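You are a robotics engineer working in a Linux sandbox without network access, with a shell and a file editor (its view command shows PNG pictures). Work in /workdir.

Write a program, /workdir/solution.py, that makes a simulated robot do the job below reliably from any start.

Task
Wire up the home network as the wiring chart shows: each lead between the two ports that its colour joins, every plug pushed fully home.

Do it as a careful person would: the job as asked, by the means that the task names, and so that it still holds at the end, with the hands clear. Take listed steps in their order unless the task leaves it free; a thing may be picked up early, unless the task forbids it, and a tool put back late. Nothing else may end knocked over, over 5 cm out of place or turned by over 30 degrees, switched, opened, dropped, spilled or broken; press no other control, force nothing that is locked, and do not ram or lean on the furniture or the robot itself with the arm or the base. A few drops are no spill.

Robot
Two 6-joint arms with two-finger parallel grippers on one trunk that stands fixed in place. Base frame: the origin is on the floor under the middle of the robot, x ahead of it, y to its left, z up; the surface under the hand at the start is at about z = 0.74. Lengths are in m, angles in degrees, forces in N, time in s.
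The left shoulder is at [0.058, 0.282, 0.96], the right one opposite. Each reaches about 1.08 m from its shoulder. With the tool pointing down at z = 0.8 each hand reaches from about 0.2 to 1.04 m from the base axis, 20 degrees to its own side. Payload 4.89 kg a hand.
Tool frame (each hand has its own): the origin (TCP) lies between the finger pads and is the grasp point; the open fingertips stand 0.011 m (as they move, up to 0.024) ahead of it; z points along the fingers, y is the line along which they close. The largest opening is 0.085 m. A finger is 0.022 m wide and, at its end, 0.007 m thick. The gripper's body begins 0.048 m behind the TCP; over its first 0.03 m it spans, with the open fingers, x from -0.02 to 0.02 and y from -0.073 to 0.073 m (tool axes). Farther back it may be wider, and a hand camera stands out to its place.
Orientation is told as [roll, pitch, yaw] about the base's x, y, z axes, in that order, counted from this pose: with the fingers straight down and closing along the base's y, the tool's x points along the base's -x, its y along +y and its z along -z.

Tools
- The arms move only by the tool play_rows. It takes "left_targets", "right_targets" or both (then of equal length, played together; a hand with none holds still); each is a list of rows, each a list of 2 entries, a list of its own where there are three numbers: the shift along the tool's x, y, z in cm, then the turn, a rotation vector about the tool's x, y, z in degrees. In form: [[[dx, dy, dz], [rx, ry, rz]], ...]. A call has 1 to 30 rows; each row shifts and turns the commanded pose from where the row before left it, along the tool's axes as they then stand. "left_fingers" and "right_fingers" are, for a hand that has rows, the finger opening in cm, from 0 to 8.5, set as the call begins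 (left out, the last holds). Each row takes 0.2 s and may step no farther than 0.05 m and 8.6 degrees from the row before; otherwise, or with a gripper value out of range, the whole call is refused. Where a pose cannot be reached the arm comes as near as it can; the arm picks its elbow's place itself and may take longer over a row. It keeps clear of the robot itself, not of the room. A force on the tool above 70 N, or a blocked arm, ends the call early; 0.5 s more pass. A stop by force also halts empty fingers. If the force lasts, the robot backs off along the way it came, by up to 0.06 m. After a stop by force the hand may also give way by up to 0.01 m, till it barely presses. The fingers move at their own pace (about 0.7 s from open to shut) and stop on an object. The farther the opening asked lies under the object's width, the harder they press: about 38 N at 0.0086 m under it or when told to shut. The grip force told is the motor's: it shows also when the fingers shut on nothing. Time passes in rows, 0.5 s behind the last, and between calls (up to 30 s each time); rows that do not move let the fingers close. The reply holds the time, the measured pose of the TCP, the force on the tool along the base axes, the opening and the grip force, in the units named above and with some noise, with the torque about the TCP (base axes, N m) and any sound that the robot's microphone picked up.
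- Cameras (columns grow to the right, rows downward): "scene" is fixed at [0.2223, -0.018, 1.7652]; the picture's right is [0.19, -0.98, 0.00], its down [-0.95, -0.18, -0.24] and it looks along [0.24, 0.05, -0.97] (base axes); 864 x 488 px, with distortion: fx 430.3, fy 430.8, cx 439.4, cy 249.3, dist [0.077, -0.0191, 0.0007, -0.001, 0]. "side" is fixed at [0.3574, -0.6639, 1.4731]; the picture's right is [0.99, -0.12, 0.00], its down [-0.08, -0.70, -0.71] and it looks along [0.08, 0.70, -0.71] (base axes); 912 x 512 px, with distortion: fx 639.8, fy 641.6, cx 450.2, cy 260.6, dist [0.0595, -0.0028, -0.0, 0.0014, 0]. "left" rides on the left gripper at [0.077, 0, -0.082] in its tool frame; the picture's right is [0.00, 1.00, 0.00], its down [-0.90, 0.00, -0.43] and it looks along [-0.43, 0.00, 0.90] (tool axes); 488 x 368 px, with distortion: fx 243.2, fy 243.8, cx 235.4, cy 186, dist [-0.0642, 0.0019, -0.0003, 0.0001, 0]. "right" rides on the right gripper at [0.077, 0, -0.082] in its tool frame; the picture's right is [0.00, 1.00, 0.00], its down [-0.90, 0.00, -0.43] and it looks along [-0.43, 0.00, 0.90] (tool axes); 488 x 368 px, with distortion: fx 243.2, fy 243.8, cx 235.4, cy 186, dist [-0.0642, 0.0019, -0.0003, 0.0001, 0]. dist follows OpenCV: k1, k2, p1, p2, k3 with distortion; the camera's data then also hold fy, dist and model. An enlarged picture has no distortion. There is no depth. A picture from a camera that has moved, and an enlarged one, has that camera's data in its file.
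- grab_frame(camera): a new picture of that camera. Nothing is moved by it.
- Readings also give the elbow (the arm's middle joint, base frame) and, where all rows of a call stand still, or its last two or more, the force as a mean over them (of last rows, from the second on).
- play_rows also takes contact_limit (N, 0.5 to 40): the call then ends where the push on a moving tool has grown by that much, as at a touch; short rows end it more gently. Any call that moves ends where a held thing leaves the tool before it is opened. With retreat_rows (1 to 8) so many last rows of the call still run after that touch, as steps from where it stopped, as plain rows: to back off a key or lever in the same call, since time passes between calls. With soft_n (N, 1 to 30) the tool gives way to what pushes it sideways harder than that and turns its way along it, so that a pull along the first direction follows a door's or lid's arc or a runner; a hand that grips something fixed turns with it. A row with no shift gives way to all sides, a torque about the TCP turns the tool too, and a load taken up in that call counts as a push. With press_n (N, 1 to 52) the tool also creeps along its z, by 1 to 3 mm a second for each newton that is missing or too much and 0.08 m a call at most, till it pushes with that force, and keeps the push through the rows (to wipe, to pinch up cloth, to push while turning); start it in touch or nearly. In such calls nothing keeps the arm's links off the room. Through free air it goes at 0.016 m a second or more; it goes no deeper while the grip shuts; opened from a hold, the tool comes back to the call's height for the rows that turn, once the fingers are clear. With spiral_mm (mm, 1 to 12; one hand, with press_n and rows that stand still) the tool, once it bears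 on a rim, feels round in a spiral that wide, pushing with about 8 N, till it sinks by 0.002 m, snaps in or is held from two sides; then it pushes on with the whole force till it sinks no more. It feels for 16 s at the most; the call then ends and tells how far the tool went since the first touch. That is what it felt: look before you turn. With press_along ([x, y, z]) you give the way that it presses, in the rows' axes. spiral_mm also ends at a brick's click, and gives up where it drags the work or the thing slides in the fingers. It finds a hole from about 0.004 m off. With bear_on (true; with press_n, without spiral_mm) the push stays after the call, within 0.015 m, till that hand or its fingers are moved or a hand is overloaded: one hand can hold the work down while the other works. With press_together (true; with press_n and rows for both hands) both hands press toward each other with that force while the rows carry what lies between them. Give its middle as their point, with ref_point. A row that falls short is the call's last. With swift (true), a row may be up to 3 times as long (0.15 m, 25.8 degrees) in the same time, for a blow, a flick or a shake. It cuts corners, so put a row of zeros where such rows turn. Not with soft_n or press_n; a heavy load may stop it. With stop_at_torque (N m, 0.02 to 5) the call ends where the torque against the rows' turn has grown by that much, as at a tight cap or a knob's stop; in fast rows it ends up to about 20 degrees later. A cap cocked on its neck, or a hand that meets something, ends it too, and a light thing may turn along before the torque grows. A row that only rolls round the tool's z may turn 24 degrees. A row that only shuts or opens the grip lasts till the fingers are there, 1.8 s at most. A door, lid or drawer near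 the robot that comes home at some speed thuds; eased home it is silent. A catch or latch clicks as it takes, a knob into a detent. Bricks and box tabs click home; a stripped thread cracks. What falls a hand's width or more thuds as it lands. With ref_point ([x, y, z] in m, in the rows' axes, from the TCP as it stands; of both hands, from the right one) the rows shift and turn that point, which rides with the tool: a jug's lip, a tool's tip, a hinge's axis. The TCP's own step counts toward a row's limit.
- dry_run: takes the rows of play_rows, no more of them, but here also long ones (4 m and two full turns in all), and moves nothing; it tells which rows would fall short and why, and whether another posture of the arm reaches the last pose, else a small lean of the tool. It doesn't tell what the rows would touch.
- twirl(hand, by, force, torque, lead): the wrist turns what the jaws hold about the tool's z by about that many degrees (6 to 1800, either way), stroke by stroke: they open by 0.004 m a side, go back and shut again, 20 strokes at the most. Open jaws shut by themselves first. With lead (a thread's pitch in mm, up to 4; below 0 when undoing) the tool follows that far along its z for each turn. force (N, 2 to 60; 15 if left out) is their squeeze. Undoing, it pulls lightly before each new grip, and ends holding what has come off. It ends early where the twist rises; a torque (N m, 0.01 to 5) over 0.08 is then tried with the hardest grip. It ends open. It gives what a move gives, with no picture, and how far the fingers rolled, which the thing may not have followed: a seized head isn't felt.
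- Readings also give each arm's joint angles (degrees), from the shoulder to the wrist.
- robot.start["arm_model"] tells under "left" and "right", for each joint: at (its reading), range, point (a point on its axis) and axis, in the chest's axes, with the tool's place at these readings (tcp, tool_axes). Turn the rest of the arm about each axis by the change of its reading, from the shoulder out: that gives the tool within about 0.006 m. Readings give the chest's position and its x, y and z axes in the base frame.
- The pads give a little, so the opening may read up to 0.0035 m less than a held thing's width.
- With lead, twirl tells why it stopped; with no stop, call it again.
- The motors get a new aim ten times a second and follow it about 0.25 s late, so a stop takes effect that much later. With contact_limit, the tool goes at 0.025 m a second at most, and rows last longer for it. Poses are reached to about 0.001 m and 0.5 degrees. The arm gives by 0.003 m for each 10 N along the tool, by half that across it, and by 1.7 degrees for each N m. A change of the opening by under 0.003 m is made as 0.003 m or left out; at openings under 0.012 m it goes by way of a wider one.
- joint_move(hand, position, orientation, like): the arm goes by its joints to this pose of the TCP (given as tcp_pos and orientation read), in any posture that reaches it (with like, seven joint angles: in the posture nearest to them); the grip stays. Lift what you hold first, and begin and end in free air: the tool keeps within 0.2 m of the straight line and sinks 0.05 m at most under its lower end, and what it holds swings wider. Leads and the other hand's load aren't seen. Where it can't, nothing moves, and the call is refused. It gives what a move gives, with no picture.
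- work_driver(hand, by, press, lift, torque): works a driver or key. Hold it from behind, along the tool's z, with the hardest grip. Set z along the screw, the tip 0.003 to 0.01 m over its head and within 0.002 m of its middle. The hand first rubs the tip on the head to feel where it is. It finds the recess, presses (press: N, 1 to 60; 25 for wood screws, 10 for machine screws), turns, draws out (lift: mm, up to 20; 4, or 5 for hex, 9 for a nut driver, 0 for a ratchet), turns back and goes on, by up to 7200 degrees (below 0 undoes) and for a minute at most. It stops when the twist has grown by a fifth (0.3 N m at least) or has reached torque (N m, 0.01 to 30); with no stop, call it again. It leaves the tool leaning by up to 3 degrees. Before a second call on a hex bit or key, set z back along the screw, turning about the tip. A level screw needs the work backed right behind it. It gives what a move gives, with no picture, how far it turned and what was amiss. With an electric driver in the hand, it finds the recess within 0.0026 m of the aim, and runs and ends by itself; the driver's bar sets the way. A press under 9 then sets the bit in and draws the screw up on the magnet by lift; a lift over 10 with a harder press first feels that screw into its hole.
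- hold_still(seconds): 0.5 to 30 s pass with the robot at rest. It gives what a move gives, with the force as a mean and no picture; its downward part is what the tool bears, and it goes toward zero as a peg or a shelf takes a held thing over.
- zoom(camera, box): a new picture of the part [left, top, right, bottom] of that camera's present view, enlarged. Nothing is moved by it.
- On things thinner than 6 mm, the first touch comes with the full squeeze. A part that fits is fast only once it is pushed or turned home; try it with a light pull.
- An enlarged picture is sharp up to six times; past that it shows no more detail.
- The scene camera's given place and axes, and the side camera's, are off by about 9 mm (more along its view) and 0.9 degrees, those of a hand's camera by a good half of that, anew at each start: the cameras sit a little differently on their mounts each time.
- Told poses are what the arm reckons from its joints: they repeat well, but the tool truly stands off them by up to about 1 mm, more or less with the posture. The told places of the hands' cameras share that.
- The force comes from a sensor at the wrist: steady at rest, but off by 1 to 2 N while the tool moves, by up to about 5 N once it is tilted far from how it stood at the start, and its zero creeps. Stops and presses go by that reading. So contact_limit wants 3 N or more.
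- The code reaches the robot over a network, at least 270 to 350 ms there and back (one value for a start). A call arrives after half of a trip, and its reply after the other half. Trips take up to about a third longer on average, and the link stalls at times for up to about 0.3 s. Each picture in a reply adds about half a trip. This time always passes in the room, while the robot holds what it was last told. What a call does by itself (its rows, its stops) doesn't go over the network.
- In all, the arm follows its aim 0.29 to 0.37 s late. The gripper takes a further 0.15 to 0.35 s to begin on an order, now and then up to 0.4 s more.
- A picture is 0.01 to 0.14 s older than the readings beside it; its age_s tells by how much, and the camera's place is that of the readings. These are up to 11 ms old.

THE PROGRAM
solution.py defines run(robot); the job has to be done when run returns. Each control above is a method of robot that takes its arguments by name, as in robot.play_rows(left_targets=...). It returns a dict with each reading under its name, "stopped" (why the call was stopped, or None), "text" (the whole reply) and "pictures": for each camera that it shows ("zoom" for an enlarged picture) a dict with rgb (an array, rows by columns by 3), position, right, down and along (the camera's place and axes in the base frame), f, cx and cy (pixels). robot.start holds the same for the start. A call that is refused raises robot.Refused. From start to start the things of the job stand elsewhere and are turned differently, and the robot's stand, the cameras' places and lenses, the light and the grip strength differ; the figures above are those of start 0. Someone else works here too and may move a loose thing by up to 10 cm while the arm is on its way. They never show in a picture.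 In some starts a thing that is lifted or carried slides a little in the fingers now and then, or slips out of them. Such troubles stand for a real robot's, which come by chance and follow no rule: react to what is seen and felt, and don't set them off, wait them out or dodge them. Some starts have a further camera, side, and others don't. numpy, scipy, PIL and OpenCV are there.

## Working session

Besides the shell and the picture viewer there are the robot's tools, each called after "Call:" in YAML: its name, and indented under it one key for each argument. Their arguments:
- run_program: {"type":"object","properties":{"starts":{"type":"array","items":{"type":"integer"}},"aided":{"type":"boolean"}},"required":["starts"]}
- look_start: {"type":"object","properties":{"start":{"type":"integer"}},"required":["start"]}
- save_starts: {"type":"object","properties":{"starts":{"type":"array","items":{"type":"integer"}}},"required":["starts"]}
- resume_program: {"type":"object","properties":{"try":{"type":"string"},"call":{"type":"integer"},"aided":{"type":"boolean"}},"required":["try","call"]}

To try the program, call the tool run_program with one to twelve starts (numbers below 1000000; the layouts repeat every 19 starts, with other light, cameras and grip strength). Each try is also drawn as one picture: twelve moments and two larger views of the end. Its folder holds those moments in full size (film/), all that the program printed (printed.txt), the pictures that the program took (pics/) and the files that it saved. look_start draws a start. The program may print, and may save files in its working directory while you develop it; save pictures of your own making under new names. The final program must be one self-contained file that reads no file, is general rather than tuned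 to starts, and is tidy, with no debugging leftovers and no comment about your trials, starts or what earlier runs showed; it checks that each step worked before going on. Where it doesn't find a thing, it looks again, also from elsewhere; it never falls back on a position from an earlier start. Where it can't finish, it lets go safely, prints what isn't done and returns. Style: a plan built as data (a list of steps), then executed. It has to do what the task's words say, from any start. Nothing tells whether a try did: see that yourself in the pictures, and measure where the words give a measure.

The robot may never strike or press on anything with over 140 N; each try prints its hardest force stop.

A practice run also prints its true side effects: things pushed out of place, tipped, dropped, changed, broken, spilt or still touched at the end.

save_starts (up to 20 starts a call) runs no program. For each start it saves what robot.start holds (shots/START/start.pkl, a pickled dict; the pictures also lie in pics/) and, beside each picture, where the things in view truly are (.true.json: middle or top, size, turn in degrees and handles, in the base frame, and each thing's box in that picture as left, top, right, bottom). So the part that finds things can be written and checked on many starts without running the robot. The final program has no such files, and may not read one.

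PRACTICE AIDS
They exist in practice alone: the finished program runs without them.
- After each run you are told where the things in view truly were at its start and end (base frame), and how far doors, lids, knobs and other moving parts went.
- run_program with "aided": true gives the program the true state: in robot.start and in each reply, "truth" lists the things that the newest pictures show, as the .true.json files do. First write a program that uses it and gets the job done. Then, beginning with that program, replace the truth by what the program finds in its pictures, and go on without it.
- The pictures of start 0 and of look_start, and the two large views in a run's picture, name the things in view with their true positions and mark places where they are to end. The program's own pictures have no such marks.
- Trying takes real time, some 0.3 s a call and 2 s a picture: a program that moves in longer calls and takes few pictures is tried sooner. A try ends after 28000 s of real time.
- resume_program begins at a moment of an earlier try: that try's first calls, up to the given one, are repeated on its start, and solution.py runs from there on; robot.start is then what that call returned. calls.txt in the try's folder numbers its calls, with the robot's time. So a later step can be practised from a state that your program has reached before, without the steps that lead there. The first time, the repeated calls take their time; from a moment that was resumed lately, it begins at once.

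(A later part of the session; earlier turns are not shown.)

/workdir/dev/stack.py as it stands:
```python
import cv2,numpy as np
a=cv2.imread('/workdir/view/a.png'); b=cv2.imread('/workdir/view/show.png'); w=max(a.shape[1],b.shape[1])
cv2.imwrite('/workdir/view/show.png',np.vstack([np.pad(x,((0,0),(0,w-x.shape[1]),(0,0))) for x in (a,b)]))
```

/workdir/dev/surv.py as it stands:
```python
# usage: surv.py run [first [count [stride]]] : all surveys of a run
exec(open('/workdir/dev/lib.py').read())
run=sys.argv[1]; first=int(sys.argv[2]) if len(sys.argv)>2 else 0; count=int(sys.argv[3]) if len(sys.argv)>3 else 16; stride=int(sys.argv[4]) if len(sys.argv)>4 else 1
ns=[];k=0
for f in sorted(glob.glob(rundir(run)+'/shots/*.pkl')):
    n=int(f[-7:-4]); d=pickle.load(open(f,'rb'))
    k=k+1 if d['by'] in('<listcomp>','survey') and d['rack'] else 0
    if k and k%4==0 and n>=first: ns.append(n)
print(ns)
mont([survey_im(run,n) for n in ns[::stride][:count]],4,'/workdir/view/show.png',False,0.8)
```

Call:
run_program:
  starts: [3,5,6,11,15,8,10,12,13,14,16,17]
  aided: true

```text
start 3: the program ran to its end; ended at 1362 s after 602 calls; force stops 0; side effects: none; picture: runs/014_start3/film.png
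truly, at the start (base frame, m): black lead middle [0.342, 0.124, 0.744]; black plug middle [0.378, 0.26, 0.746], turned -24.0 degrees; black plug middle [0.415, 0.246, 0.746], turned -25.0 degrees; red lead middle [0.403, 0.007, 0.743]; red plug middle [0.312, -0.105, 0.746], turned 146.0 degrees; red plug middle [0.35, -0.121, 0.746], turned 155.0 degrees; white lead middle [0.37, 0.198, 0.742]; white plug middle [0.271, 0.3, 0.745], turned 35.0 degrees; white plug middle [0.304, 0.323, 0.746], turned 35.0 degrees; blue lead middle [0.393, 0.024, 0.745]; blue plug middle [0.409, -0.124, 0.747], turned -166.0 degrees; blue plug middle [0.446, -0.103, 0.746], turned -171.0 degrees; yellow lead middle [0.525, 0.162, 0.742]; yellow plug middle [0.477, 0.293, 0.746], turned 21.0 degrees; yellow plug middle [0.515, 0.307, 0.746], turned 21.0 degrees; wiring chart middle [0.79, 0.063, 0.948], turned -92.0 degrees
truly, at the end (base frame, m): black lead middle [0.454, 0.19, 0.771]; black plug middle [0.544, 0.327, 0.786], turned -89.0 degrees; black plug middle [0.544, 0.2, 0.786], turned -89.0 degrees; red lead middle [0.431, 0.079, 0.758]; red plug middle [0.545, 0.155, 0.786], turned -90.0 degrees; red plug middle [0.545, 0.035, 0.786], turned -90.0 degrees; white lead middle [0.473, -0.032, 0.775]; white plug middle [0.544, 0.11, 0.786], turned -89.0 degrees; white plug middle [0.545, -0.17, 0.786], turned -90.0 degrees; blue lead middle [0.467, 0.159, 0.769]; blue plug middle [0.546, 0.283, 0.786], turned -88.0 degrees; blue plug middle [0.546, -0.008, 0.786], turned -91.0 degrees; yellow lead middle [0.45, -0.117, 0.777]; yellow plug middle [0.546, -0.052, 0.786], turned -89.0 degrees; yellow plug middle [0.546, -0.212, 0.786], turned -90.0 degrees; folded red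 t-shirt middle [0.394, 0.561, 0.792], turned -90.0 degrees
connect blue, router WAN: the lead is caught
connect white, battery USB: the fingers came down on something
connect white, battery USB: the fingers came down on something
connect white, battery USB: a finger is caught in a lead
All five leads are wired as the chart shows.

start 5: the program ran to its end; ended at 987 s after 426 calls; force stops 0; side effects: none; picture: runs/014_start5/film.png
truly, at the start (base frame, m): black lead middle [0.509, 0.089, 0.744]; black plug middle [0.414, 0.193, 0.746], turned 33.0 degrees; black plug middle [0.447, 0.216, 0.746], turned 33.0 degrees; red lead middle [0.233, -0.155, 0.727]; red plug middle [0.288, -0.283, 0.746], turned -148.0 degrees; red plug middle [0.322, -0.261, 0.746], turned -147.0 degrees; white lead middle [0.441, 0.149, 0.743]; white plug middle [0.347, 0.255, 0.745], turned 32.0 degrees; white plug middle [0.381, 0.276, 0.746], turned 32.0 degrees; blue lead middle [0.457, -0.044, 0.742]; blue plug middle [0.407, -0.179, 0.746], turned 168.0 degrees; blue plug middle [0.446, -0.186, 0.746], turned 167.0 degrees; yellow lead middle [0.562, 0.045, 0.744]; yellow plug middle [0.509, 0.175, 0.746], turned 17.0 degrees; yellow plug middle [0.548, 0.187, 0.746], turned 17.0 degrees; main board middle [0.523, -0.425, 0.769], turned -90.0 degrees
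truly, at the end (base frame, m): black lead middle [0.516, 0.155, 0.76]; black plug middle [0.595, 0.15, 0.786], turned -90.0 degrees; black plug middle [0.595, 0.277, 0.786], turned -89.0 degrees; red lead middle [0.466, 0.041, 0.765]; red plug middle [0.594, 0.105, 0.786], turned -90.0 degrees; red plug middle [0.595, -0.015, 0.786], turned -90.0 degrees; white lead middle [0.524, -0.046, 0.778]; white plug middle [0.594, 0.061, 0.786], turned -92.0 degrees; white plug middle [0.595, -0.219, 0.786], turned -91.0 degrees; blue lead middle [0.526, 0.062, 0.769]; blue plug middle [0.596, 0.233, 0.786], turned -88.0 degrees; blue plug middle [0.596, -0.058, 0.786], turned -91.0 degrees; yellow lead middle [0.52, -0.19, 0.763]; yellow plug middle [0.596, -0.102, 0.786], turned -89.0 degrees; yellow plug middle [0.596, -0.262, 0.786], turned -90.0 degrees
All five leads are wired as the chart shows.

start 6: the program ran to its end; ended at 1298 s after 535 calls; force stops 0; side effects: none; picture: runs/014_start6/film.png
truly, at the start (base frame, m): black lead middle [0.453, 0.135, 0.742]; black plug middle [0.448, 0.276, 0.746], turned -6.0 degrees; black plug middle [0.487, 0.272, 0.746], turned -6.0 degrees; red lead middle [0.318, -0.142, 0.742]; red plug middle [0.361, -0.276, 0.746], turned -154.0 degrees; red plug middle [0.397, -0.259, 0.746], turned -154.0 degrees; white lead middle [0.348, 0.108, 0.742]; white plug middle [0.339, 0.248, 0.745], turned -5.0 degrees; white plug middle [0.379, 0.246, 0.746], turned -5.0 degrees; blue lead middle [0.552, -0.003, 0.742]; blue plug middle [0.533, -0.146, 0.746], turned 179.0 degrees; blue plug middle [0.573, -0.143, 0.746], turned -180.0 degrees; yellow lead middle [0.58, 0.173, 0.743]; yellow plug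 middle [0.556, 0.313, 0.746], turned 1.0 degrees; yellow plug middle [0.596, 0.316, 0.746], turned 3.0 degrees; folded red t-shirt middle [0.494, 0.511, 0.792], turned -90.0 degrees
truly, at the end (base frame, m): black lead middle [0.517, 0.215, 0.762]; black plug middle [0.645, 0.15, 0.786], turned -90.0 degrees; black plug middle [0.645, 0.277, 0.786], turned -89.0 degrees; red lead middle [0.517, 0.039, 0.761]; red plug middle [0.645, 0.105, 0.786], turned -89.0 degrees; red plug middle [0.645, -0.015, 0.786], turned -90.0 degrees; white lead middle [0.58, -0.092, 0.772]; white plug middle [0.644, 0.06, 0.786], turned -89.0 degrees; white plug middle [0.645, -0.22, 0.786], turned -90.0 degrees; blue lead middle [0.54, 0.071, 0.766]; blue plug middle [0.646, 0.233, 0.786], turned -89.0 degrees; blue plug middle [0.646, -0.057, 0.786], turned -92.0 degrees; yellow lead middle [0.548, -0.215, 0.764]; yellow plug middle [0.646, -0.102, 0.786], turned -89.0 degrees; yellow plug middle [0.646, -0.262, 0.786], turned -90.0 degrees
connect black, battery 12 V: the fingers came down on something
All five leads are wired as the chart shows.

start 11: the program ran to its end; ended at 1592 s after 672 calls; force stops 0; side effects: none; picture: runs/014_start11/film.png
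truly, at the start (base frame, m): black lead middle [0.57, 0.132, 0.742]; black plug middle [0.574, 0.273, 0.746], turned -10.0 degrees; black plug middle [0.613, 0.266, 0.746], turned -10.0 degrees; red lead middle [0.432, -0.071, 0.742]; red plug middle [0.38, -0.203, 0.746], turned 167.0 degrees; red plug middle [0.419, -0.212, 0.746], turned 167.0 degrees; white lead middle [0.367, 0.208, 0.742]; white plug middle [0.354, 0.349, 0.745], turned -3.0 degrees; white plug middle [0.394, 0.347, 0.746], turned -3.0 degrees; blue lead middle [0.63, -0.079, 0.742]; blue plug middle [0.601, -0.209, 0.746], turned 158.0 degrees; blue plug middle [0.638, -0.224, 0.746], turned 158.0 degrees; yellow lead middle [0.461, 0.225, 0.742]; yellow plug middle [0.505, 0.361, 0.746], turned -26.0 degrees; yellow plug middle [0.541, 0.344, 0.746], turned -26.0 degrees; spacer middle [0.398, -0.291, 0.746], turned 90.0 degrees
truly, at the end (base frame, m): black lead middle [0.513, 0.25, 0.758]; black plug middle [0.644, 0.327, 0.785], turned -89.0 degrees; black plug middle [0.645, 0.2, 0.786], turned -90.0 degrees; red lead middle [0.516, 0.091, 0.763]; red plug middle [0.645, 0.155, 0.786], turned -90.0 degrees; red plug middle [0.645, 0.035, 0.786], turned -91.0 degrees; white lead middle [0.573, -0.04, 0.768]; white plug middle [0.644, 0.109, 0.786], turned -88.0 degrees; white plug middle [0.645, -0.17, 0.786], turned -90.0 degrees; blue lead middle [0.57, 0.137, 0.769]; blue plug middle [0.646, -0.008, 0.786], turned -91.0 degrees; blue plug middle [0.646, 0.283, 0.786], turned -90.0 degrees; yellow lead middle [0.526, -0.125, 0.757]; yellow plug middle [0.646, -0.212, 0.786], turned -90.0 degrees; yellow plug middle [0.645, -0.052, 0.786], turned -90.0 degrees
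connect blue, router WAN: there is no way to draw the plug by its cable
connect blue, router WAN: there is no way to draw the plug by its cable
connect yellow, drive LAN: the lead is caught
All five leads are wired as the chart shows.

start 15: the program ran to its end; ended at 1575 s after 666 calls; force stops 0; side effects: none; picture: runs/014_start15/film.png
truly, at the start (base frame, m): black lead middle [0.586, 0.134, 0.742]; black plug middle [0.581, 0.275, 0.746], turned -6.0 degrees; black plug middle [0.621, 0.271, 0.746], turned -6.0 degrees; red lead middle [0.369, 0.016, 0.742]; red plug middle [0.384, -0.125, 0.746], turned -166.0 degrees; red plug middle [0.423, -0.114, 0.746], turned -166.0 degrees; white lead middle [0.392, 0.174, 0.744]; white plug middle [0.409, 0.314, 0.745], turned -14.0 degrees; white plug middle [0.447, 0.304, 0.746], turned -13.0 degrees; blue lead middle [0.638, 0.023, 0.742]; blue plug middle [0.617, -0.119, 0.746], turned 180.0 degrees; blue plug middle [0.657, -0.119, 0.746], turned 180.0 degrees; yellow lead middle [0.606, 0.224, 0.744]; yellow plug middle [0.573, 0.362, 0.746], turned 2.0 degrees; yellow plug middle [0.613, 0.364, 0.746], turned 2.0 degrees; folded red t-shirt middle [0.544, 0.561, 0.792], turned -90.0 degrees
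truly, at the end (base frame, m): black lead middle [0.589, 0.22, 0.762]; black plug middle [0.695, 0.2, 0.786], turned -90.0 degrees; black plug middle [0.695, 0.327, 0.786], turned -89.0 degrees; red lead middle [0.566, 0.092, 0.766]; red plug middle [0.695, 0.155, 0.786], turned -90.0 degrees; red plug middle [0.695, 0.035, 0.786], turned -91.0 degrees; white lead middle [0.616, -0.037, 0.775]; white plug middle [0.694, 0.11, 0.786], turned -89.0 degrees; white plug middle [0.694, -0.17, 0.786], turned -90.0 degrees; blue lead middle [0.606, 0.113, 0.77]; blue plug middle [0.696, -0.007, 0.786], turned -92.0 degrees; blue plug middle [0.696, 0.283, 0.786], turned -89.0 degrees; yellow lead middle [0.587, -0.155, 0.771]; yellow plug middle [0.696, -0.212, 0.786], turned 90.0 degrees; yellow plug middle [0.696, -0.052, 0.786], turned 91.0 degrees
connect black, modem POWER: no loose plug where one seemed to lie
connect black, modem POWER: no loose plug where one seemed to lie
connect black, modem POWER: the fingers came down on something
connect black, modem POWER: no loose plug where one seemed to lie
connect black, modem POWER: no loose plug where one seemed to lie
connect yellow, router LAN 1: the plug slipped out
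All five leads are wired as the chart shows.

start 8: the program ran to its end; ended at 1330 s after 525 calls; force stops 0; side effects: none; picture: runs/014_start8/film.png
truly, at the start (base frame, m): black lead middle [0.521, 0.223, 0.743]; black plug middle [0.477, 0.358, 0.746], turned 10.0 degrees; black plug middle [0.517, 0.365, 0.746], turned 10.0 degrees; red lead middle [0.475, 0.051, 0.743]; red plug middle [0.413, -0.076, 0.746], turned 162.0 degrees; red plug middle [0.452, -0.088, 0.746], turned 163.0 degrees; white lead middle [0.362, 0.211, 0.742]; white plug middle [0.396, 0.348, 0.745], turned -22.0 degrees; white plug middle [0.433, 0.334, 0.746], turned -22.0 degrees; blue lead middle [0.607, 0.067, 0.742]; blue plug middle [0.543, -0.055, 0.746], turned 152.0 degrees; blue plug middle [0.578, -0.075, 0.746], turned 152.0 degrees; yellow lead middle [0.621, 0.24, 0.744]; yellow plug middle [0.582, 0.372, 0.746], turned 18.0 degrees; yellow plug middle [0.62, 0.384, 0.746], turned 18.0 degrees; folded red t-shirt middle [0.494, 0.611, 0.792], turned -90.0 degrees
truly, at the end (base frame, m): black lead middle [0.536, 0.272, 0.765]; black plug middle [0.645, 0.25, 0.786], turned -90.0 degrees; black plug middle [0.645, 0.377, 0.786], turned -89.0 degrees; red lead middle [0.524, 0.16, 0.761]; red plug middle [0.645, 0.205, 0.786], turned -89.0 degrees; red plug middle [0.645, 0.085, 0.786], turned -91.0 degrees; white lead middle [0.565, 0.014, 0.781]; white plug middle [0.644, 0.16, 0.786], turned -89.0 degrees; white plug middle [0.645, -0.12, 0.786], turned -90.0 degrees; blue lead middle [0.572, 0.18, 0.767]; blue plug middle [0.646, 0.333, 0.786], turned -89.0 degrees; blue plug middle [0.646, 0.043, 0.786], turned -92.0 degrees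; yellow lead middle [0.593, 0.161, 0.764]; yellow plug middle [0.646, -0.002, 0.786], turned -90.0 degrees; yellow plug middle [0.639, 0.361, 0.747], turned 25.0 degrees; folded red t-shirt middle [0.494, 0.611, 0.792], turned -90.0 degrees
connect yellow, drive LAN: there is no way to draw the plug by its cable
connect yellow, drive LAN: there is no way to draw the plug by its cable
connect yellow, drive LAN: there is no way to draw the plug by its cable
connect yellow, drive LAN: there is no way to draw the plug by its cable
connect yellow, drive LAN: there is no way to draw the plug by its cable
connect yellow, drive LAN: there is no way to draw the plug by its cable
connect yellow, drive LAN: there is no way to draw the plug by its cable
connect yellow, drive LAN: there is no way to draw the plug by its cable
connect yellow, drive LAN: there is no way to draw the plug by its cable
connect yellow, drive LAN: there is no way to draw the plug by its cable
connect yellow, drive LAN: there is no way to draw the plug by its cable
connect yellow, drive LAN: there is no way to draw the plug by its cable
connect yellow, drive LAN: there is no way to draw the plug by its cable
connect yellow, drive LAN: there is no way to draw the plug by its cable
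connect yellow, drive LAN: there is no way to draw the plug by its cable
connect yellow, drive LAN: there is no way to draw the plug by its cable
Not done: the yellow lead is not home in drive LAN.

start 10: the program ran to its end; ended at 1239 s after 518 calls; force stops 0; side effects: none; picture: runs/014_start10/film.png
truly, at the start (base frame, m): black lead middle [0.494, 0.185, 0.744]; black plug middle [0.449, 0.318, 0.746], turned 12.0 degrees; black plug middle [0.487, 0.327, 0.746], turned 10.0 degrees; red lead middle [0.35, -0.012, 0.742]; red plug middle [0.38, -0.15, 0.746], turned -160.0 degrees; red plug middle [0.418, -0.136, 0.746], turned -160.0 degrees; white lead middle [0.431, 0.223, 0.742]; white plug middle [0.345, 0.338, 0.745], turned 31.0 degrees; white plug middle [0.377, 0.351, 0.746], turned 27.0 degrees; blue lead middle [0.608, -0.015, 0.742]; blue plug middle [0.577, -0.16, 0.746], turned 178.0 degrees; blue plug middle [0.617, -0.152, 0.746], turned 169.0 degrees; yellow lead middle [0.603, 0.12, 0.744]; yellow plug middle [0.589, 0.26, 0.746], turned -5.0 degrees; yellow plug middle [0.629, 0.263, 0.746], turned -2.0 degrees; main board middle [0.573, -0.375, 0.769], turned -90.0 degrees
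truly, at the end (base frame, m): black lead middle [0.52, 0.255, 0.762]; black plug middle [0.645, 0.2, 0.786], turned -90.0 degrees; black plug middle [0.645, 0.327, 0.786], turned -90.0 degrees; red lead middle [0.537, 0.034, 0.769]; red plug middle [0.645, 0.155, 0.786], turned -89.0 degrees; red plug middle [0.645, 0.035, 0.786], turned -90.0 degrees; white lead middle [0.551, -0.027, 0.779]; white plug middle [0.644, 0.11, 0.786], turned -88.0 degrees; white plug middle [0.644, -0.17, 0.787], turned -90.0 degrees; blue lead middle [0.575, 0.122, 0.766]; blue plug middle [0.646, -0.008, 0.786], turned -91.0 degrees; blue plug middle [0.646, 0.283, 0.786], turned -89.0 degrees; yellow lead middle [0.57, -0.088, 0.769]; yellow plug middle [0.646, -0.051, 0.786], turned -92.0 degrees; yellow plug middle [0.646, -0.212, 0.786], turned -91.0 degrees; folded red t-shirt middle [0.494, 0.561, 0.792], turned -90.0 degrees
All five leads are wired as the chart shows.

start 12: the program ran to its end; ended at 1442 s after 611 calls; force stops 0; side effects: none; picture: runs/014_start12/film.png
truly, at the start (base frame, m): black lead middle [0.426, 0.162, 0.743]; black plug middle [0.427, 0.304, 0.746], turned -9.0 degrees; black plug middle [0.466, 0.297, 0.746], turned -11.0 degrees; red lead middle [0.304, -0.022, 0.742]; red plug middle [0.277, -0.16, 0.746], turned 177.0 degrees; red plug middle [0.317, -0.162, 0.746], turned 177.0 degrees; white lead middle [0.268, 0.11, 0.742]; white plug middle [0.323, 0.24, 0.745], turned -31.0 degrees; white plug middle [0.358, 0.22, 0.746], turned -31.0 degrees; blue lead middle [0.478, -0.03, 0.743]; blue plug middle [0.539, -0.159, 0.746], turned -148.0 degrees; blue plug middle [0.572, -0.138, 0.746], turned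 -145.0 degrees; yellow lead middle [0.56, 0.22, 0.742]; yellow plug middle [0.528, 0.355, 0.746], turned 15.0 degrees; yellow plug middle [0.566, 0.365, 0.746], turned 15.0 degrees; wiring chart middle [0.841, 0.072, 0.948], turned -89.0 degrees
truly, at the end (base frame, m): black lead middle [0.497, 0.212, 0.763]; black plug middle [0.595, 0.2, 0.786], turned -90.0 degrees; black plug middle [0.595, 0.327, 0.786], turned 76.0 degrees; red lead middle [0.465, 0.097, 0.767]; red plug middle [0.595, 0.155, 0.786], turned -90.0 degrees; red plug middle [0.595, 0.035, 0.786], turned -90.0 degrees; white lead middle [0.525, -0.044, 0.764]; white plug middle [0.594, 0.109, 0.786], turned -88.0 degrees; white plug middle [0.595, -0.17, 0.786], turned -90.0 degrees; blue lead middle [0.515, 0.133, 0.763]; blue plug middle [0.596, -0.008, 0.786], turned -91.0 degrees; blue plug middle [0.596, 0.282, 0.786], turned -88.0 degrees; yellow lead middle [0.509, 0.108, 0.759]; yellow plug middle [0.596, -0.052, 0.786], turned -90.0 degrees; yellow plug middle [0.591, 0.303, 0.746], turned 144.0 degrees; folded red t-shirt middle [0.444, 0.561, 0.792], turned -90.0 degrees
connect yellow, drive LAN: there is no way to draw the plug by its cable
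connect yellow, drive LAN: there is no way to draw the plug by its cable
connect yellow, drive LAN: there is no way to draw the plug by its cable
connect yellow, drive LAN: there is no way to draw the plug by its cable
connect yellow, drive LAN: there is no way to draw the plug by its cable
connect yellow, drive LAN: there is no way to draw the plug by its cable
connect yellow, drive LAN: there is no way to draw the plug by its cable
connect yellow, drive LAN: there is no way to draw the plug by its cable
connect yellow, drive LAN: the fingers shut on nothing
connect yellow, drive LAN: the fingers shut on nothing
connect yellow, drive LAN: there is no way to draw the plug by its cable
connect yellow, drive LAN: there is no way to draw the plug by its cable
connect yellow, drive LAN: there is no way to draw the plug by its cable
connect yellow, drive LAN: there is no way to draw the plug by its cable
connect yellow, drive LAN: there is no way to draw the plug by its cable
connect yellow, drive LAN: there is no way to draw the plug by its cable
Not done: the yellow lead is not home in drive LAN.

start 13: the program ran to its end; ended at 1930 s after 809 calls; force stops 0; side effects: none; picture: runs/014_start13/film.png
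truly, at the start (base frame, m): black lead middle [0.423, 0.074, 0.742]; black plug middle [0.362, 0.201, 0.746], turned 17.0 degrees; black plug middle [0.4, 0.213, 0.746], turned 17.0 degrees; red lead middle [0.34, -0.066, 0.743]; red plug middle [0.276, -0.191, 0.746], turned 163.0 degrees; red plug middle [0.314, -0.206, 0.746], turned 161.0 degrees; white lead middle [0.308, 0.008, 0.743]; white plug middle [0.272, 0.144, 0.745], turned 7.0 degrees; white plug middle [0.311, 0.149, 0.746], turned 5.0 degrees; blue lead middle [0.505, -0.152, 0.742]; blue plug middle [0.464, -0.282, 0.746], turned 157.0 degrees; blue plug middle [0.501, -0.297, 0.746], turned 157.0 degrees; yellow lead middle [0.529, 0.087, 0.742]; yellow plug middle [0.506, 0.228, 0.746], turned 1.0 degrees; yellow plug middle [0.546, 0.229, 0.746], turned 1.0 degrees; wiring chart middle [0.789, -0.041, 0.948], turned -91.0 degrees
truly, at the end (base frame, m): black lead middle [0.418, 0.164, 0.762]; black plug middle [0.545, 0.1, 0.786], turned -91.0 degrees; black plug middle [0.545, 0.227, 0.786], turned -90.0 degrees; red lead middle [0.45, 0.044, 0.763]; red plug middle [0.545, 0.055, 0.786], turned -90.0 degrees; red plug middle [0.545, -0.065, 0.786], turned -91.0 degrees; white lead middle [0.476, -0.13, 0.761]; white plug middle [0.544, 0.009, 0.786], turned -88.0 degrees; white plug middle [0.545, -0.27, 0.786], turned -91.0 degrees; blue lead middle [0.471, 0.061, 0.76]; blue plug middle [0.546, -0.107, 0.786], turned -92.0 degrees; blue plug middle [0.546, 0.183, 0.786], turned -91.0 degrees; yellow lead middle [0.528, 0.082, 0.742]; yellow plug middle [0.506, 0.228, 0.746], turned 1.0 degrees; yellow plug middle [0.54, 0.218, 0.746], turned 5.0 degrees
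uter LAN 1: there is no way to draw the plug by its cable
connect yellow, router LAN 1: there is no way to draw the plug by its cable
connect yellow, router LAN 1: there is no way to draw the plug by its cable
connect yellow, router LAN 1: there is no way to draw the plug by its cable
connect yellow, router LAN 1: there is no way to draw the plug by its cable
connect yellow, router LAN 1: there is no way to draw the plug by its cable
connect yellow, drive LAN: there is no way to draw the plug by its cable
connect yellow, drive LAN: there is no way to draw the plug by its cable
connect yellow, drive LAN: there is no way to draw the plug by its cable
connect yellow, drive LAN: there is no way to draw the plug by its cable
connect yellow, drive LAN: there is no way to draw the plug by its cable
connect yellow, drive LAN: there is no way to draw the plug by its cable
connect yellow, drive LAN: there is no way to draw the plug by its cable
connect yellow, drive LAN: there is no way to draw the plug by its cable
connect red, router POWER: the fingers shut on nothing
connect red, router POWER: the fingers came down on something
connect red, router POWER: the fingers came down on something
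connect yellow, router LAN 1: there is no way to draw the plug by its cable
connect yellow, router LAN 1: there is no way to draw the plug by its cable
connect yellow, router LAN 1: there is no way to draw the plug by its cable
connect yellow, router LAN 1: there is no way to draw the plug by its cable
connect yellow, router LAN 1: there is no way to draw the plug by its cable
connect yellow, router LAN 1: there is no way to draw the plug by its cable
connect yellow, router LAN 1: there is no way to draw the plug by its cable
connect yellow, router LAN 1: there is no way to draw the plug by its cable
connect yellow, drive LAN: there is no way to draw the plug by its cable
connect yellow, drive LAN: there is no way to draw the plug by its cable
connect yellow, drive LAN: there is no way to draw the plug by its cable
connect yellow, drive LAN: there is no way to draw the plug by its cable
connect yellow, drive LAN: there is no way to draw the plug by its cable
connect yellow, drive LAN: there is no way to draw the plug by its cable
connect yellow, drive LAN: there is no way to draw the plug by its cable
connect yellow, drive LAN: there is no way to draw the plug by its cable
Not done: the yellow lead is not home in router LAN 1.
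Not done: the yellow lead is not home in drive LAN.

start 14: the program ran to its end; ended at 1044 s after 452 calls; force stops 0; side effects: none; picture: runs/014_start14/film.png
truly, at the start (base frame, m): black lead middle [0.481, 0.092, 0.742]; black plug middle [0.473, 0.233, 0.746], turned -5.0 degrees; black plug middle [0.512, 0.23, 0.746], turned -5.0 degrees; red lead middle [0.442, -0.108, 0.742]; red plug middle [0.338, -0.204, 0.746], turned 142.0 degrees; red plug middle [0.37, -0.229, 0.746], turned 142.0 degrees; white lead middle [0.351, 0.065, 0.742]; white plug middle [0.41, 0.193, 0.745], turned -33.0 degrees; white plug middle [0.444, 0.172, 0.746], turned -33.0 degrees; blue lead middle [0.603, -0.199, 0.742]; blue plug middle [0.531, -0.316, 0.746], turned 147.0 degrees; blue plug middle [0.564, -0.337, 0.746], turned 147.0 degrees; yellow lead middle [0.63, 0.015, 0.742]; yellow plug middle [0.602, 0.145, 0.746], turned 21.0 degrees; yellow plug middle [0.64, 0.159, 0.746], turned 21.0 degrees; folded red t-shirt middle [0.494, 0.461, 0.792], turned -90.0 degrees
truly, at the end (base frame, m): black lead middle [0.518, 0.166, 0.761]; black plug middle [0.645, 0.1, 0.786], turned -90.0 degrees; black plug middle [0.645, 0.227, 0.786], turned -90.0 degrees; red lead middle [0.516, -0.008, 0.766]; red plug middle [0.645, 0.055, 0.786], turned 90.0 degrees; red plug middle [0.645, -0.065, 0.786], turned -90.0 degrees; white lead middle [0.565, -0.136, 0.768]; white plug middle [0.644, 0.009, 0.786], turned -89.0 degrees; white plug middle [0.645, -0.27, 0.786], turned -90.0 degrees; blue lead middle [0.573, -0.009, 0.76]; blue plug middle [0.646, 0.183, 0.786], turned -90.0 degrees; blue plug middle [0.646, -0.108, 0.786], turned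 -90.0 degrees; yellow lead middle [0.57, -0.169, 0.767]; yellow plug middle [0.646, -0.152, 0.786], turned -89.0 degrees; yellow plug middle [0.646, -0.312, 0.786], turned -91.0 degrees
All five leads are wired as the chart shows.

start 16: the program ran to its end; ended at 2306 s after 932 calls; force stops 0; side effects: net black lead a is still touched; picture: runs/014_start16/film.png
truly, at the start (base frame, m): black lead middle [0.469, 0.032, 0.744]; black plug middle [0.491, 0.175, 0.746], turned -18.0 degrees; black plug middle [0.528, 0.156, 0.746], turned -10.0 degrees; red lead middle [0.345, -0.169, 0.742]; red plug middle [0.388, -0.303, 0.746], turned -154.0 degrees; red plug middle [0.424, -0.286, 0.746], turned -154.0 degrees; white lead middle [0.415, 0.1, 0.742]; white plug middle [0.362, 0.23, 0.745], turned 14.0 degrees; white plug middle [0.4, 0.241, 0.746], turned 12.0 degrees; blue lead middle [0.509, -0.089, 0.745]; blue plug middle [0.584, -0.21, 0.746], turned -144.0 degrees; blue plug middle [0.615, -0.186, 0.747], turned -142.0 degrees; yellow lead middle [0.566, 0.001, 0.744]; yellow plug middle [0.583, 0.142, 0.746], turned -13.0 degrees; yellow plug middle [0.622, 0.133, 0.746], turned -13.0 degrees; folded red t-shirt middle [0.494, 0.461, 0.792], turned -90.0 degrees
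truly, at the end (base frame, m): black lead middle [0.582, 0.131, 0.791]; black plug middle [0.619, 0.097, 0.85], turned 89.0 degrees; black plug middle [0.645, 0.227, 0.786], turned 107.0 degrees; red lead middle [0.342, -0.168, 0.742]; red plug middle [0.387, -0.302, 0.746], turned -155.0 degrees; red plug middle [0.421, -0.283, 0.746], turned -142.0 degrees; white lead middle [0.412, 0.099, 0.742]; white plug middle [0.362, 0.23, 0.745], turned 15.0 degrees; white plug middle [0.4, 0.241, 0.746], turned 12.0 degrees; blue lead middle [0.575, 0.013, 0.769]; blue plug middle [0.646, -0.108, 0.786], turned -91.0 degrees; blue plug middle [0.645, 0.182, 0.786], turned -87.0 degrees; yellow lead middle [0.583, -0.153, 0.771]; yellow plug middle [0.646, -0.152, 0.786], turned -90.0 degrees; yellow plug middle [0.646, -0.311, 0.786], turned -92.0 degrees; wiring chart middle [0.893, -0.023, 0.948], turned -90.0 degrees
connect yellow, router LAN 1: the lead is caught
connect yellow, router LAN 1: the plug slipped out
connect yellow, drive LAN: the fingers came down on something
connect black, modem POWER: the fingers came down on something
connect black, modem POWER: the fingers shut on nothing
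dev time limit

start 17: the program ran to its end; ended at 1580 s after 692 calls; force stops 1, the hardest at 70 N; side effects: none; picture: runs/014_start17/film.png
truly, at the start (base frame, m): black lead middle [0.477, 0.194, 0.744]; black plug middle [0.402, 0.313, 0.746], turned 21.0 degrees; black plug middle [0.44, 0.33, 0.746], turned 26.0 degrees; red lead middle [0.322, -0.034, 0.742]; red plug middle [0.3, -0.174, 0.746], turned 180.0 degrees; red plug middle [0.34, -0.175, 0.746], turned 180.0 degrees; white lead middle [0.252, 0.217, 0.739]; white plug middle [0.299, 0.35, 0.745], turned -28.0 degrees; white plug middle [0.334, 0.332, 0.746], turned -28.0 degrees; blue lead middle [0.561, 0.028, 0.742]; blue plug middle [0.513, -0.107, 0.746], turned 169.0 degrees; blue plug middle [0.552, -0.114, 0.746], turned 169.0 degrees; yellow lead middle [0.5, 0.228, 0.743]; yellow plug middle [0.555, 0.359, 0.746], turned -30.0 degrees; yellow plug middle [0.589, 0.339, 0.746], turned -31.0 degrees; wiring chart middle [0.839, 0.065, 0.948], turned -90.0 degrees
truly, at the end (base frame, m): black lead middle [0.561, 0.164, 0.78]; black plug middle [0.594, 0.199, 0.786], turned -86.0 degrees; black plug middle [0.594, 0.327, 0.786], turned -88.0 degrees; red lead middle [0.466, 0.091, 0.763]; red plug middle [0.595, 0.155, 0.786], turned -89.0 degrees; red plug middle [0.595, 0.035, 0.786], turned -90.0 degrees; white lead middle [0.476, -0.03, 0.765]; white plug middle [0.594, 0.11, 0.786], turned -90.0 degrees; white plug middle [0.595, -0.17, 0.787], turned -90.0 degrees; blue lead middle [0.499, 0.131, 0.771]; blue plug middle [0.596, -0.008, 0.786], turned -90.0 degrees; blue plug middle [0.596, 0.283, 0.786], turned -89.0 degrees; yellow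 lead middle [0.555, -0.06, 0.785]; yellow plug middle [0.596, -0.052, 0.786], turned -91.0 degrees; yellow plug middle [0.596, -0.211, 0.786], turned -92.0 degrees; folded red t-shirt middle [0.444, 0.561, 0.792], turned -90.0 degrees
connect white, battery USB: the fingers came down on something
connect white, battery USB: the fingers came down on something
connect white, battery USB: the camera did not get the place in view
connect white, battery USB: the fingers came down on something
connect white, battery USB: the fingers came down on something
connect white, battery USB: the camera did not get the place in view
connect white, battery USB: the fingers came down on something
connect white, battery USB: the fingers came down on something
All five leads are wired as the chart shows.
```

```bash
cd /workdir; for s in 8 12 13; do python dev/brief.py 014_start$s | head -14; done; python dev/surv.py 014/8 0 4; cp view/show.png view/a.png; python dev/surv.py 014/12 0 4; python dev/stack.py;  cp view/show.png view/a.png; python dev/surv.py 014/13 0 4; python dev/stack.py
```

```text
== 014_start8
blue red yellow white black
[147 c75 p32] STOP stopped in row 2 (left hand): it sank and bears again, or is held from two sides; the commanded pose is now the measured one
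[147 c75 p32] feel_for_port left -> False [636.7 42.1 805.5] [-0.6 0. -0.1] left joints allow a turn about the tool's z of: [190.0, -150.0] | the left tool went since the
[503 c224 p75] PRINT connect yellow, drive LAN: there is no way to draw the plug by its cable
[538 c234 p81] PRINT connect yellow, drive LAN: there is no way to draw the plug by its cable
[570 c244 p87] PRINT connect yellow, drive LAN: there is no way to draw the plug by its cable
[605 c254 p93] PRINT connect yellow, drive LAN: there is no way to draw the plug by its cable
[639 c264 p99] PRINT connect yellow, drive LAN: there is no way to draw the plug by its cable
[672 c274 p105] PRINT connect yellow, drive LAN: there is no way to draw the plug by its cable
[706 c284 p111] PRINT connect yellow, drive LAN: there is no way to draw the plug by its cable
[740 c294 p117] PRINT connect yellow, drive LAN: there is no way to draw the plug by its cable
[1106 c452 p168] PRINT connect yellow, drive LAN: there is no way to draw the plug by its cable
[1134 c462 p174] examine left -> <yellow lan [637.7 360.3 746.7] [88.3 -0. 93.7] s0.54> err [-1.4 1. -0.3] yaw -21.3 tilt 90
== 014_start12
blue yellow black white red
[198 c99 p39] drag_out left 0.0720 -> None
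[384 c175 p63] PRINT connect yellow, drive LAN: there is no way to draw the plug by its cable
[406 c185 p69] PRINT connect yellow, drive LAN: there is no way to draw the plug by its cable
[429 c195 p75] PRINT connect yellow, drive LAN: there is no way to draw the plug by its cable
[452 c205 p81] PRINT connect yellow, drive LAN: there is no way to draw the plug by its cable
[475 c215 p87] PRINT connect yellow, drive LAN: there is no way to draw the plug by its cable
[498 c225 p93] PRINT connect yellow, drive LAN: there is no way to draw the plug by its cable
[521 c235 p99] PRINT connect yellow, drive LAN: there is no way to draw the plug by its cable
[543 c245 p105] PRINT connect yellow, drive LAN: there is no way to draw the plug by its cable
[753 c332 p131] port None
[930 c403 p149] port None
[1013 c436 p158] port None
== 014_start13
blue yellow white black red
[209 c99 p39] drag_out left 0.0720 -> None
[340 c148 p54] drag_out left 0.0720 -> None
[360 c158 p60] PRINT connect yellow, router LAN 1: there is no way to draw the plug by its cable
[384 c168 p66] PRINT connect yellow, router LAN 1: there is no way to draw the plug by its cable
[407 c178 p72] PRINT connect yellow, router LAN 1: there is no way to draw the plug by its cable
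[431 c188 p78] PRINT connect yellow, router LAN 1: there is no way to draw the plug by its cable
[454 c198 p84] PRINT connect yellow, router LAN 1: there is no way to draw the plug by its cable
[478 c208 p90] PRINT connect yellow, router LAN 1: there is no way to draw the plug by its cable
[501 c218 p96] PRINT connect yellow, router LAN 1: there is no way to draw the plug by its cable
[525 c228 p102] PRINT connect yellow, router LAN 1: there is no way to draw the plug by its cable
[556 c240 p108] PRINT connect yellow, drive LAN: there is no way to draw the plug by its cable
[580 c250 p114] PRINT connect yellow, drive LAN: there is no way to draw the plug by its cable
[24, 28, 37, 46, 55, 64, 73, 79, 85, 91, 97, 103, 109, 115, 121, 130, 139, 148, 166, 172, 178, 184, 190, 196, 202, 208]
[24, 28, 37, 43, 52, 61, 67, 73, 79, 85, 91, 97, 103, 109, 118, 127, 136, 145, 154, 172, 179, 186, 193, 200, 206, 212, 218, 224, 230]
[24, 28, 37, 43, 52, 58, 64, 70, 76, 82, 88, 94, 100, 106, 112, 118, 124, 130, 136, 142, 148, 154, 163, 172, 181, 190, 197, 204, 210, 217, 224, 233, 240, 256, 262, 268, 274, 280, 286, 292, 298, 305, 311, 317, 323, 329, 335, 341, 347]
```

View /workdir/view/show.png

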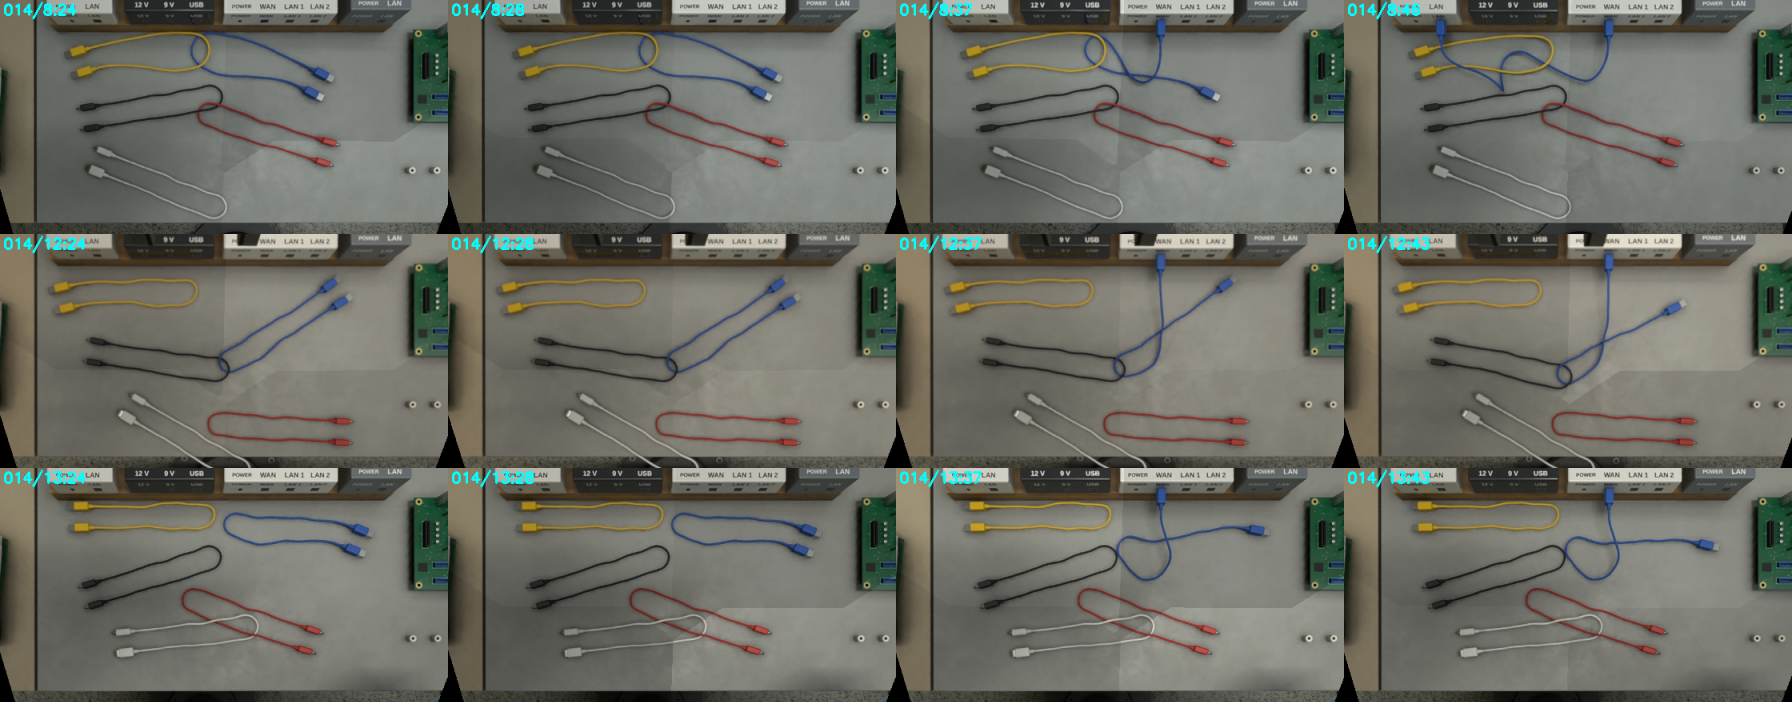

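```bash
cd /workdir; python dev/brief.py 014_start16 | cut -c1-150 | head -70; python dev/surv.py 014/16 0 24
```

```text
== 014_start16
blue yellow black red white
[128 c69 p32] insert left router WAN -> False
[152 c75 p32] put_down left 0.0000 -> None
[160 c81 p35] plug_in_port left blue router WAN -> None
[207 c100 p43] insert left router WAN -> False
[231 c106 p43] put_down left 0.0000 -> None
[238 c112 p46] plug_in_port left blue router WAN -> None
[273 c129 p53] cable width 0.0029 z 25.0
[285 c133 p53] tug left blue <hold [505. -175.] away 130 len 0.048> [0.446 -0.106 0.782] [0. 0. -50.224] -> None
[332 c152 p61] insert left router WAN -> False
[358 c158 p61] put_down left 0.0000 -> None
[366 c164 p64] plug_in_port left blue router WAN -> None
[397 c179 p71] pick left -> <grip [14.55 -0. -20.19] p-0.0 roll0> w 0.0148 z 26.5 s1.00 err [-3.1 -1.7 -0.1] yaw -0.4 tilt 90
[413 c183 p72] insert left router WAN -> False
[439 c189 p72] put_down left 0.0000 -> None
[446 c195 p75] plug_in_port left blue router WAN -> None
[480 c212 p82] cable width 0.0029 z 25.0
[492 c216 p82] tug left blue <hold [444. -140.] away 110 len 0.048> [0.406 -0.069 0.782] [0. 0. -64.567] -> None
[511 c226 p88] examine left -> <blue lan [409.6 -128.2 746.1] [-2.2 0. -81.4] s0.77> err [-3.1 -1.9 0.1] yaw -0.4 tilt 90
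[524 c231 p89] pick left -> <grip [14.44 -0. -19.46] p0.1 roll0> w 0.0148 z 25.7 s0.95 err [-3.4 -1.9 -0.1] yaw 0.1 tilt 90
[542 c235 p90] measure_grip left -> (None ) s0.12 moved [-3.1 -0.1 2.6] [-0. -6.4 0. ] err [-3.3 -0.7 0.3] yaw -0.3 tilt 90
[542 c235 p90] insert left router WAN -> False
[569 c241 p90] put_down left 0.0000 -> None
[577 c247 p93] plug_in_port left blue router WAN -> None
[609 c262 p100] pick left -> <grip [13.5 -0. -20.52] p0.7 roll0> w 0.0148 z 26.7 s0.96 err [-3.2 -0.2 -1.1] yaw -0.2 tilt 89
[628 c266 p101] insert left router WAN -> False
[656 c272 p101] put_down left 0.0000 -> None
[664 c278 p104] plug_in_port left blue router WAN -> None
[697 c294 p111] cable width 0.0023 z 25.1
[709 c298 p111] tug left blue <hold [402. -85.] away 75 len 0.058> [0.365 -0.015 0.782] [0. 0. -78.895] -> None
[743 c314 p118] pick left -> <grip [14. 0. -21.88] p-0.6 roll0> w 0.0151 z 28.6 s0.98 err [-3. -0.1 -0. ] yaw -0.0 tilt 90
[763 c318 p119] measure_grip left -> (<grip [13.61 -2.31 -21.7 ] p-0.6 roll0> ) s0.39 moved [-0.4 -2.3 0.2] [0.1 -0. 1. ] err [-1.4 -3.3 -0.8] yaw 1.6
[826 c348 p126] drag_out left 0.0720 -> None
[882 c367 p134] measure_grip left -> (<grip [12.3 -2.27 -19.81] p1.2 roll0> ) s0.41 moved [-1.2 -2.3 0. ] [0.1 0.3 1. ] err [-1. -3.6 -0.5] yaw 0.9 ti
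[882 c367 p134] port None
[898 c374 p134] STOP stopped in row 2 (left hand): it sank and bears again, or is held from two sides; the commanded pose is now the measured one
[898 c374 p134] feel_for_port left -> False [639.9 181.7 806.8] [-1.2 0. 1.3] left joints allow a turn about the tool's z of: [180.0, -160.0] | the le
[933 c393 p141] examine left -> <yellow lan [580.6 146.2 746.1] [-3.2 -0. 58.4] s0.96> err [1.5 -3.3 0.1] yaw -0.6 tilt 90
[953 c400 p142] pick left -> <grip [13.96 -0. -22.04] p-0.9 roll0> w 0.0156 z 30.3 s0.85 err [1.9 -3.6 0.2] yaw -1.3 tilt 90
[957 c401 p142] PRINT connect yellow, router LAN 1: the lead is caught
[979 c412 p145] plug_in_port left yellow router LAN 1 -> None
[999 c422 p151] examine left -> <yellow lan [571.1 138.2 746.1] [-3.5 -0. 58.7] s0.97> err [1.1 -3.3 -0.9] yaw -0.3 tilt 90
[1013 c428 p152] pick left -> <grip [17.53 -0. -21.96] p-1.4 roll0> w 0.0172 z 28.9 s0.82 err [1.8 -3.2 0.2] yaw -0.7 tilt 90
[1014 c429 p152] PRINT connect yellow, router LAN 1: the plug slipped out
[1062 c452 p159] cable width 0.0031 z 25.3
[1073 c456 p159] tug left yellow <hold [545. 100.] away -111 len 0.073> [0.505 0.021 0.782] [0. 0. 64.082] -> None
[1093 c466 p165] crowded
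[1113 c474 p166] cable width 0.0023 z 25.0
[1129 c478 p166] tug left yellow <hold [518. 78.] away -104 len 0.038> [0.467 -0.11 0.782] [0. 0. -105.45] -> None
[1159 c491 p172] crowded
[1272 c540 p181] drag_out right 0.0720 -> None
[1301 c553 p187] PRINT connect yellow, drive LAN: the fingers came down on something
[1423 c599 p202] examine left -> <black barrel [528.7 158.5 745.6] [-2.2 0. 63.4] s0.66> err [0.7 -3.5 -0.4] yaw 0.4 tilt 90
[1437 c605 p203] pick left -> <grip [16.96 -0. -19.39] p-0.1 roll0> w 0.012 z 25.2 s1.00 err [2. -3.2 -0.6] yaw 0.3 tilt 90
[1450 c609 p204] insert left modem POWER -> False
[1474 c615 p204] put_down left 0.0000 -> None
[1482 c621 p207] plug_in_port left black modem POWER -> None
[1509 c634 p213] PRINT connect black, modem POWER: the fingers came down on something
[1550 c652 p220] cable width 0.0031 z 25.1
[1569 c656 p220] tug left black <hold [479. 17.] away -52 len 0.203> [0.445 -0.234 0.782] [0. 0. -98.975] -> None
[1622 c675 p228] insert left modem POWER -> False
[1654 c682 p228] put_down left 0.0000 -> None
[1662 c688 p231] plug_in_port left black modem POWER -> None
[1681 c698 p237] crowded
[1700 c706 p238] cable width 0.0031 z 25.0
[1712 c710 p238] tug left black <hold [486. -72.] away -79 len 0.038> [0.5 -0.161 0.782] [0. 0. -84.717] -> None
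[1770 c733 p245] put_down left 0.0000 -> None
[1834 c755 p253] measure_grip left -> (None ) s0.16 moved [-1.7 -0.6 -0.9] [0. 1.2 -0.1] err [-3.6 -2.1 2.7] yaw 0.1 tilt 90
[1834 c755 p253] insert left modem POWER -> False
[24, 28, 39, 50, 57, 68, 79, 86, 97, 108, 115, 124, 130, 139, 149, 156, 163, 170, 179, 185, 191, 200, 211, 217, 224, 235, 242, 249, 260, 267, 278, 287, 294, 305]
```

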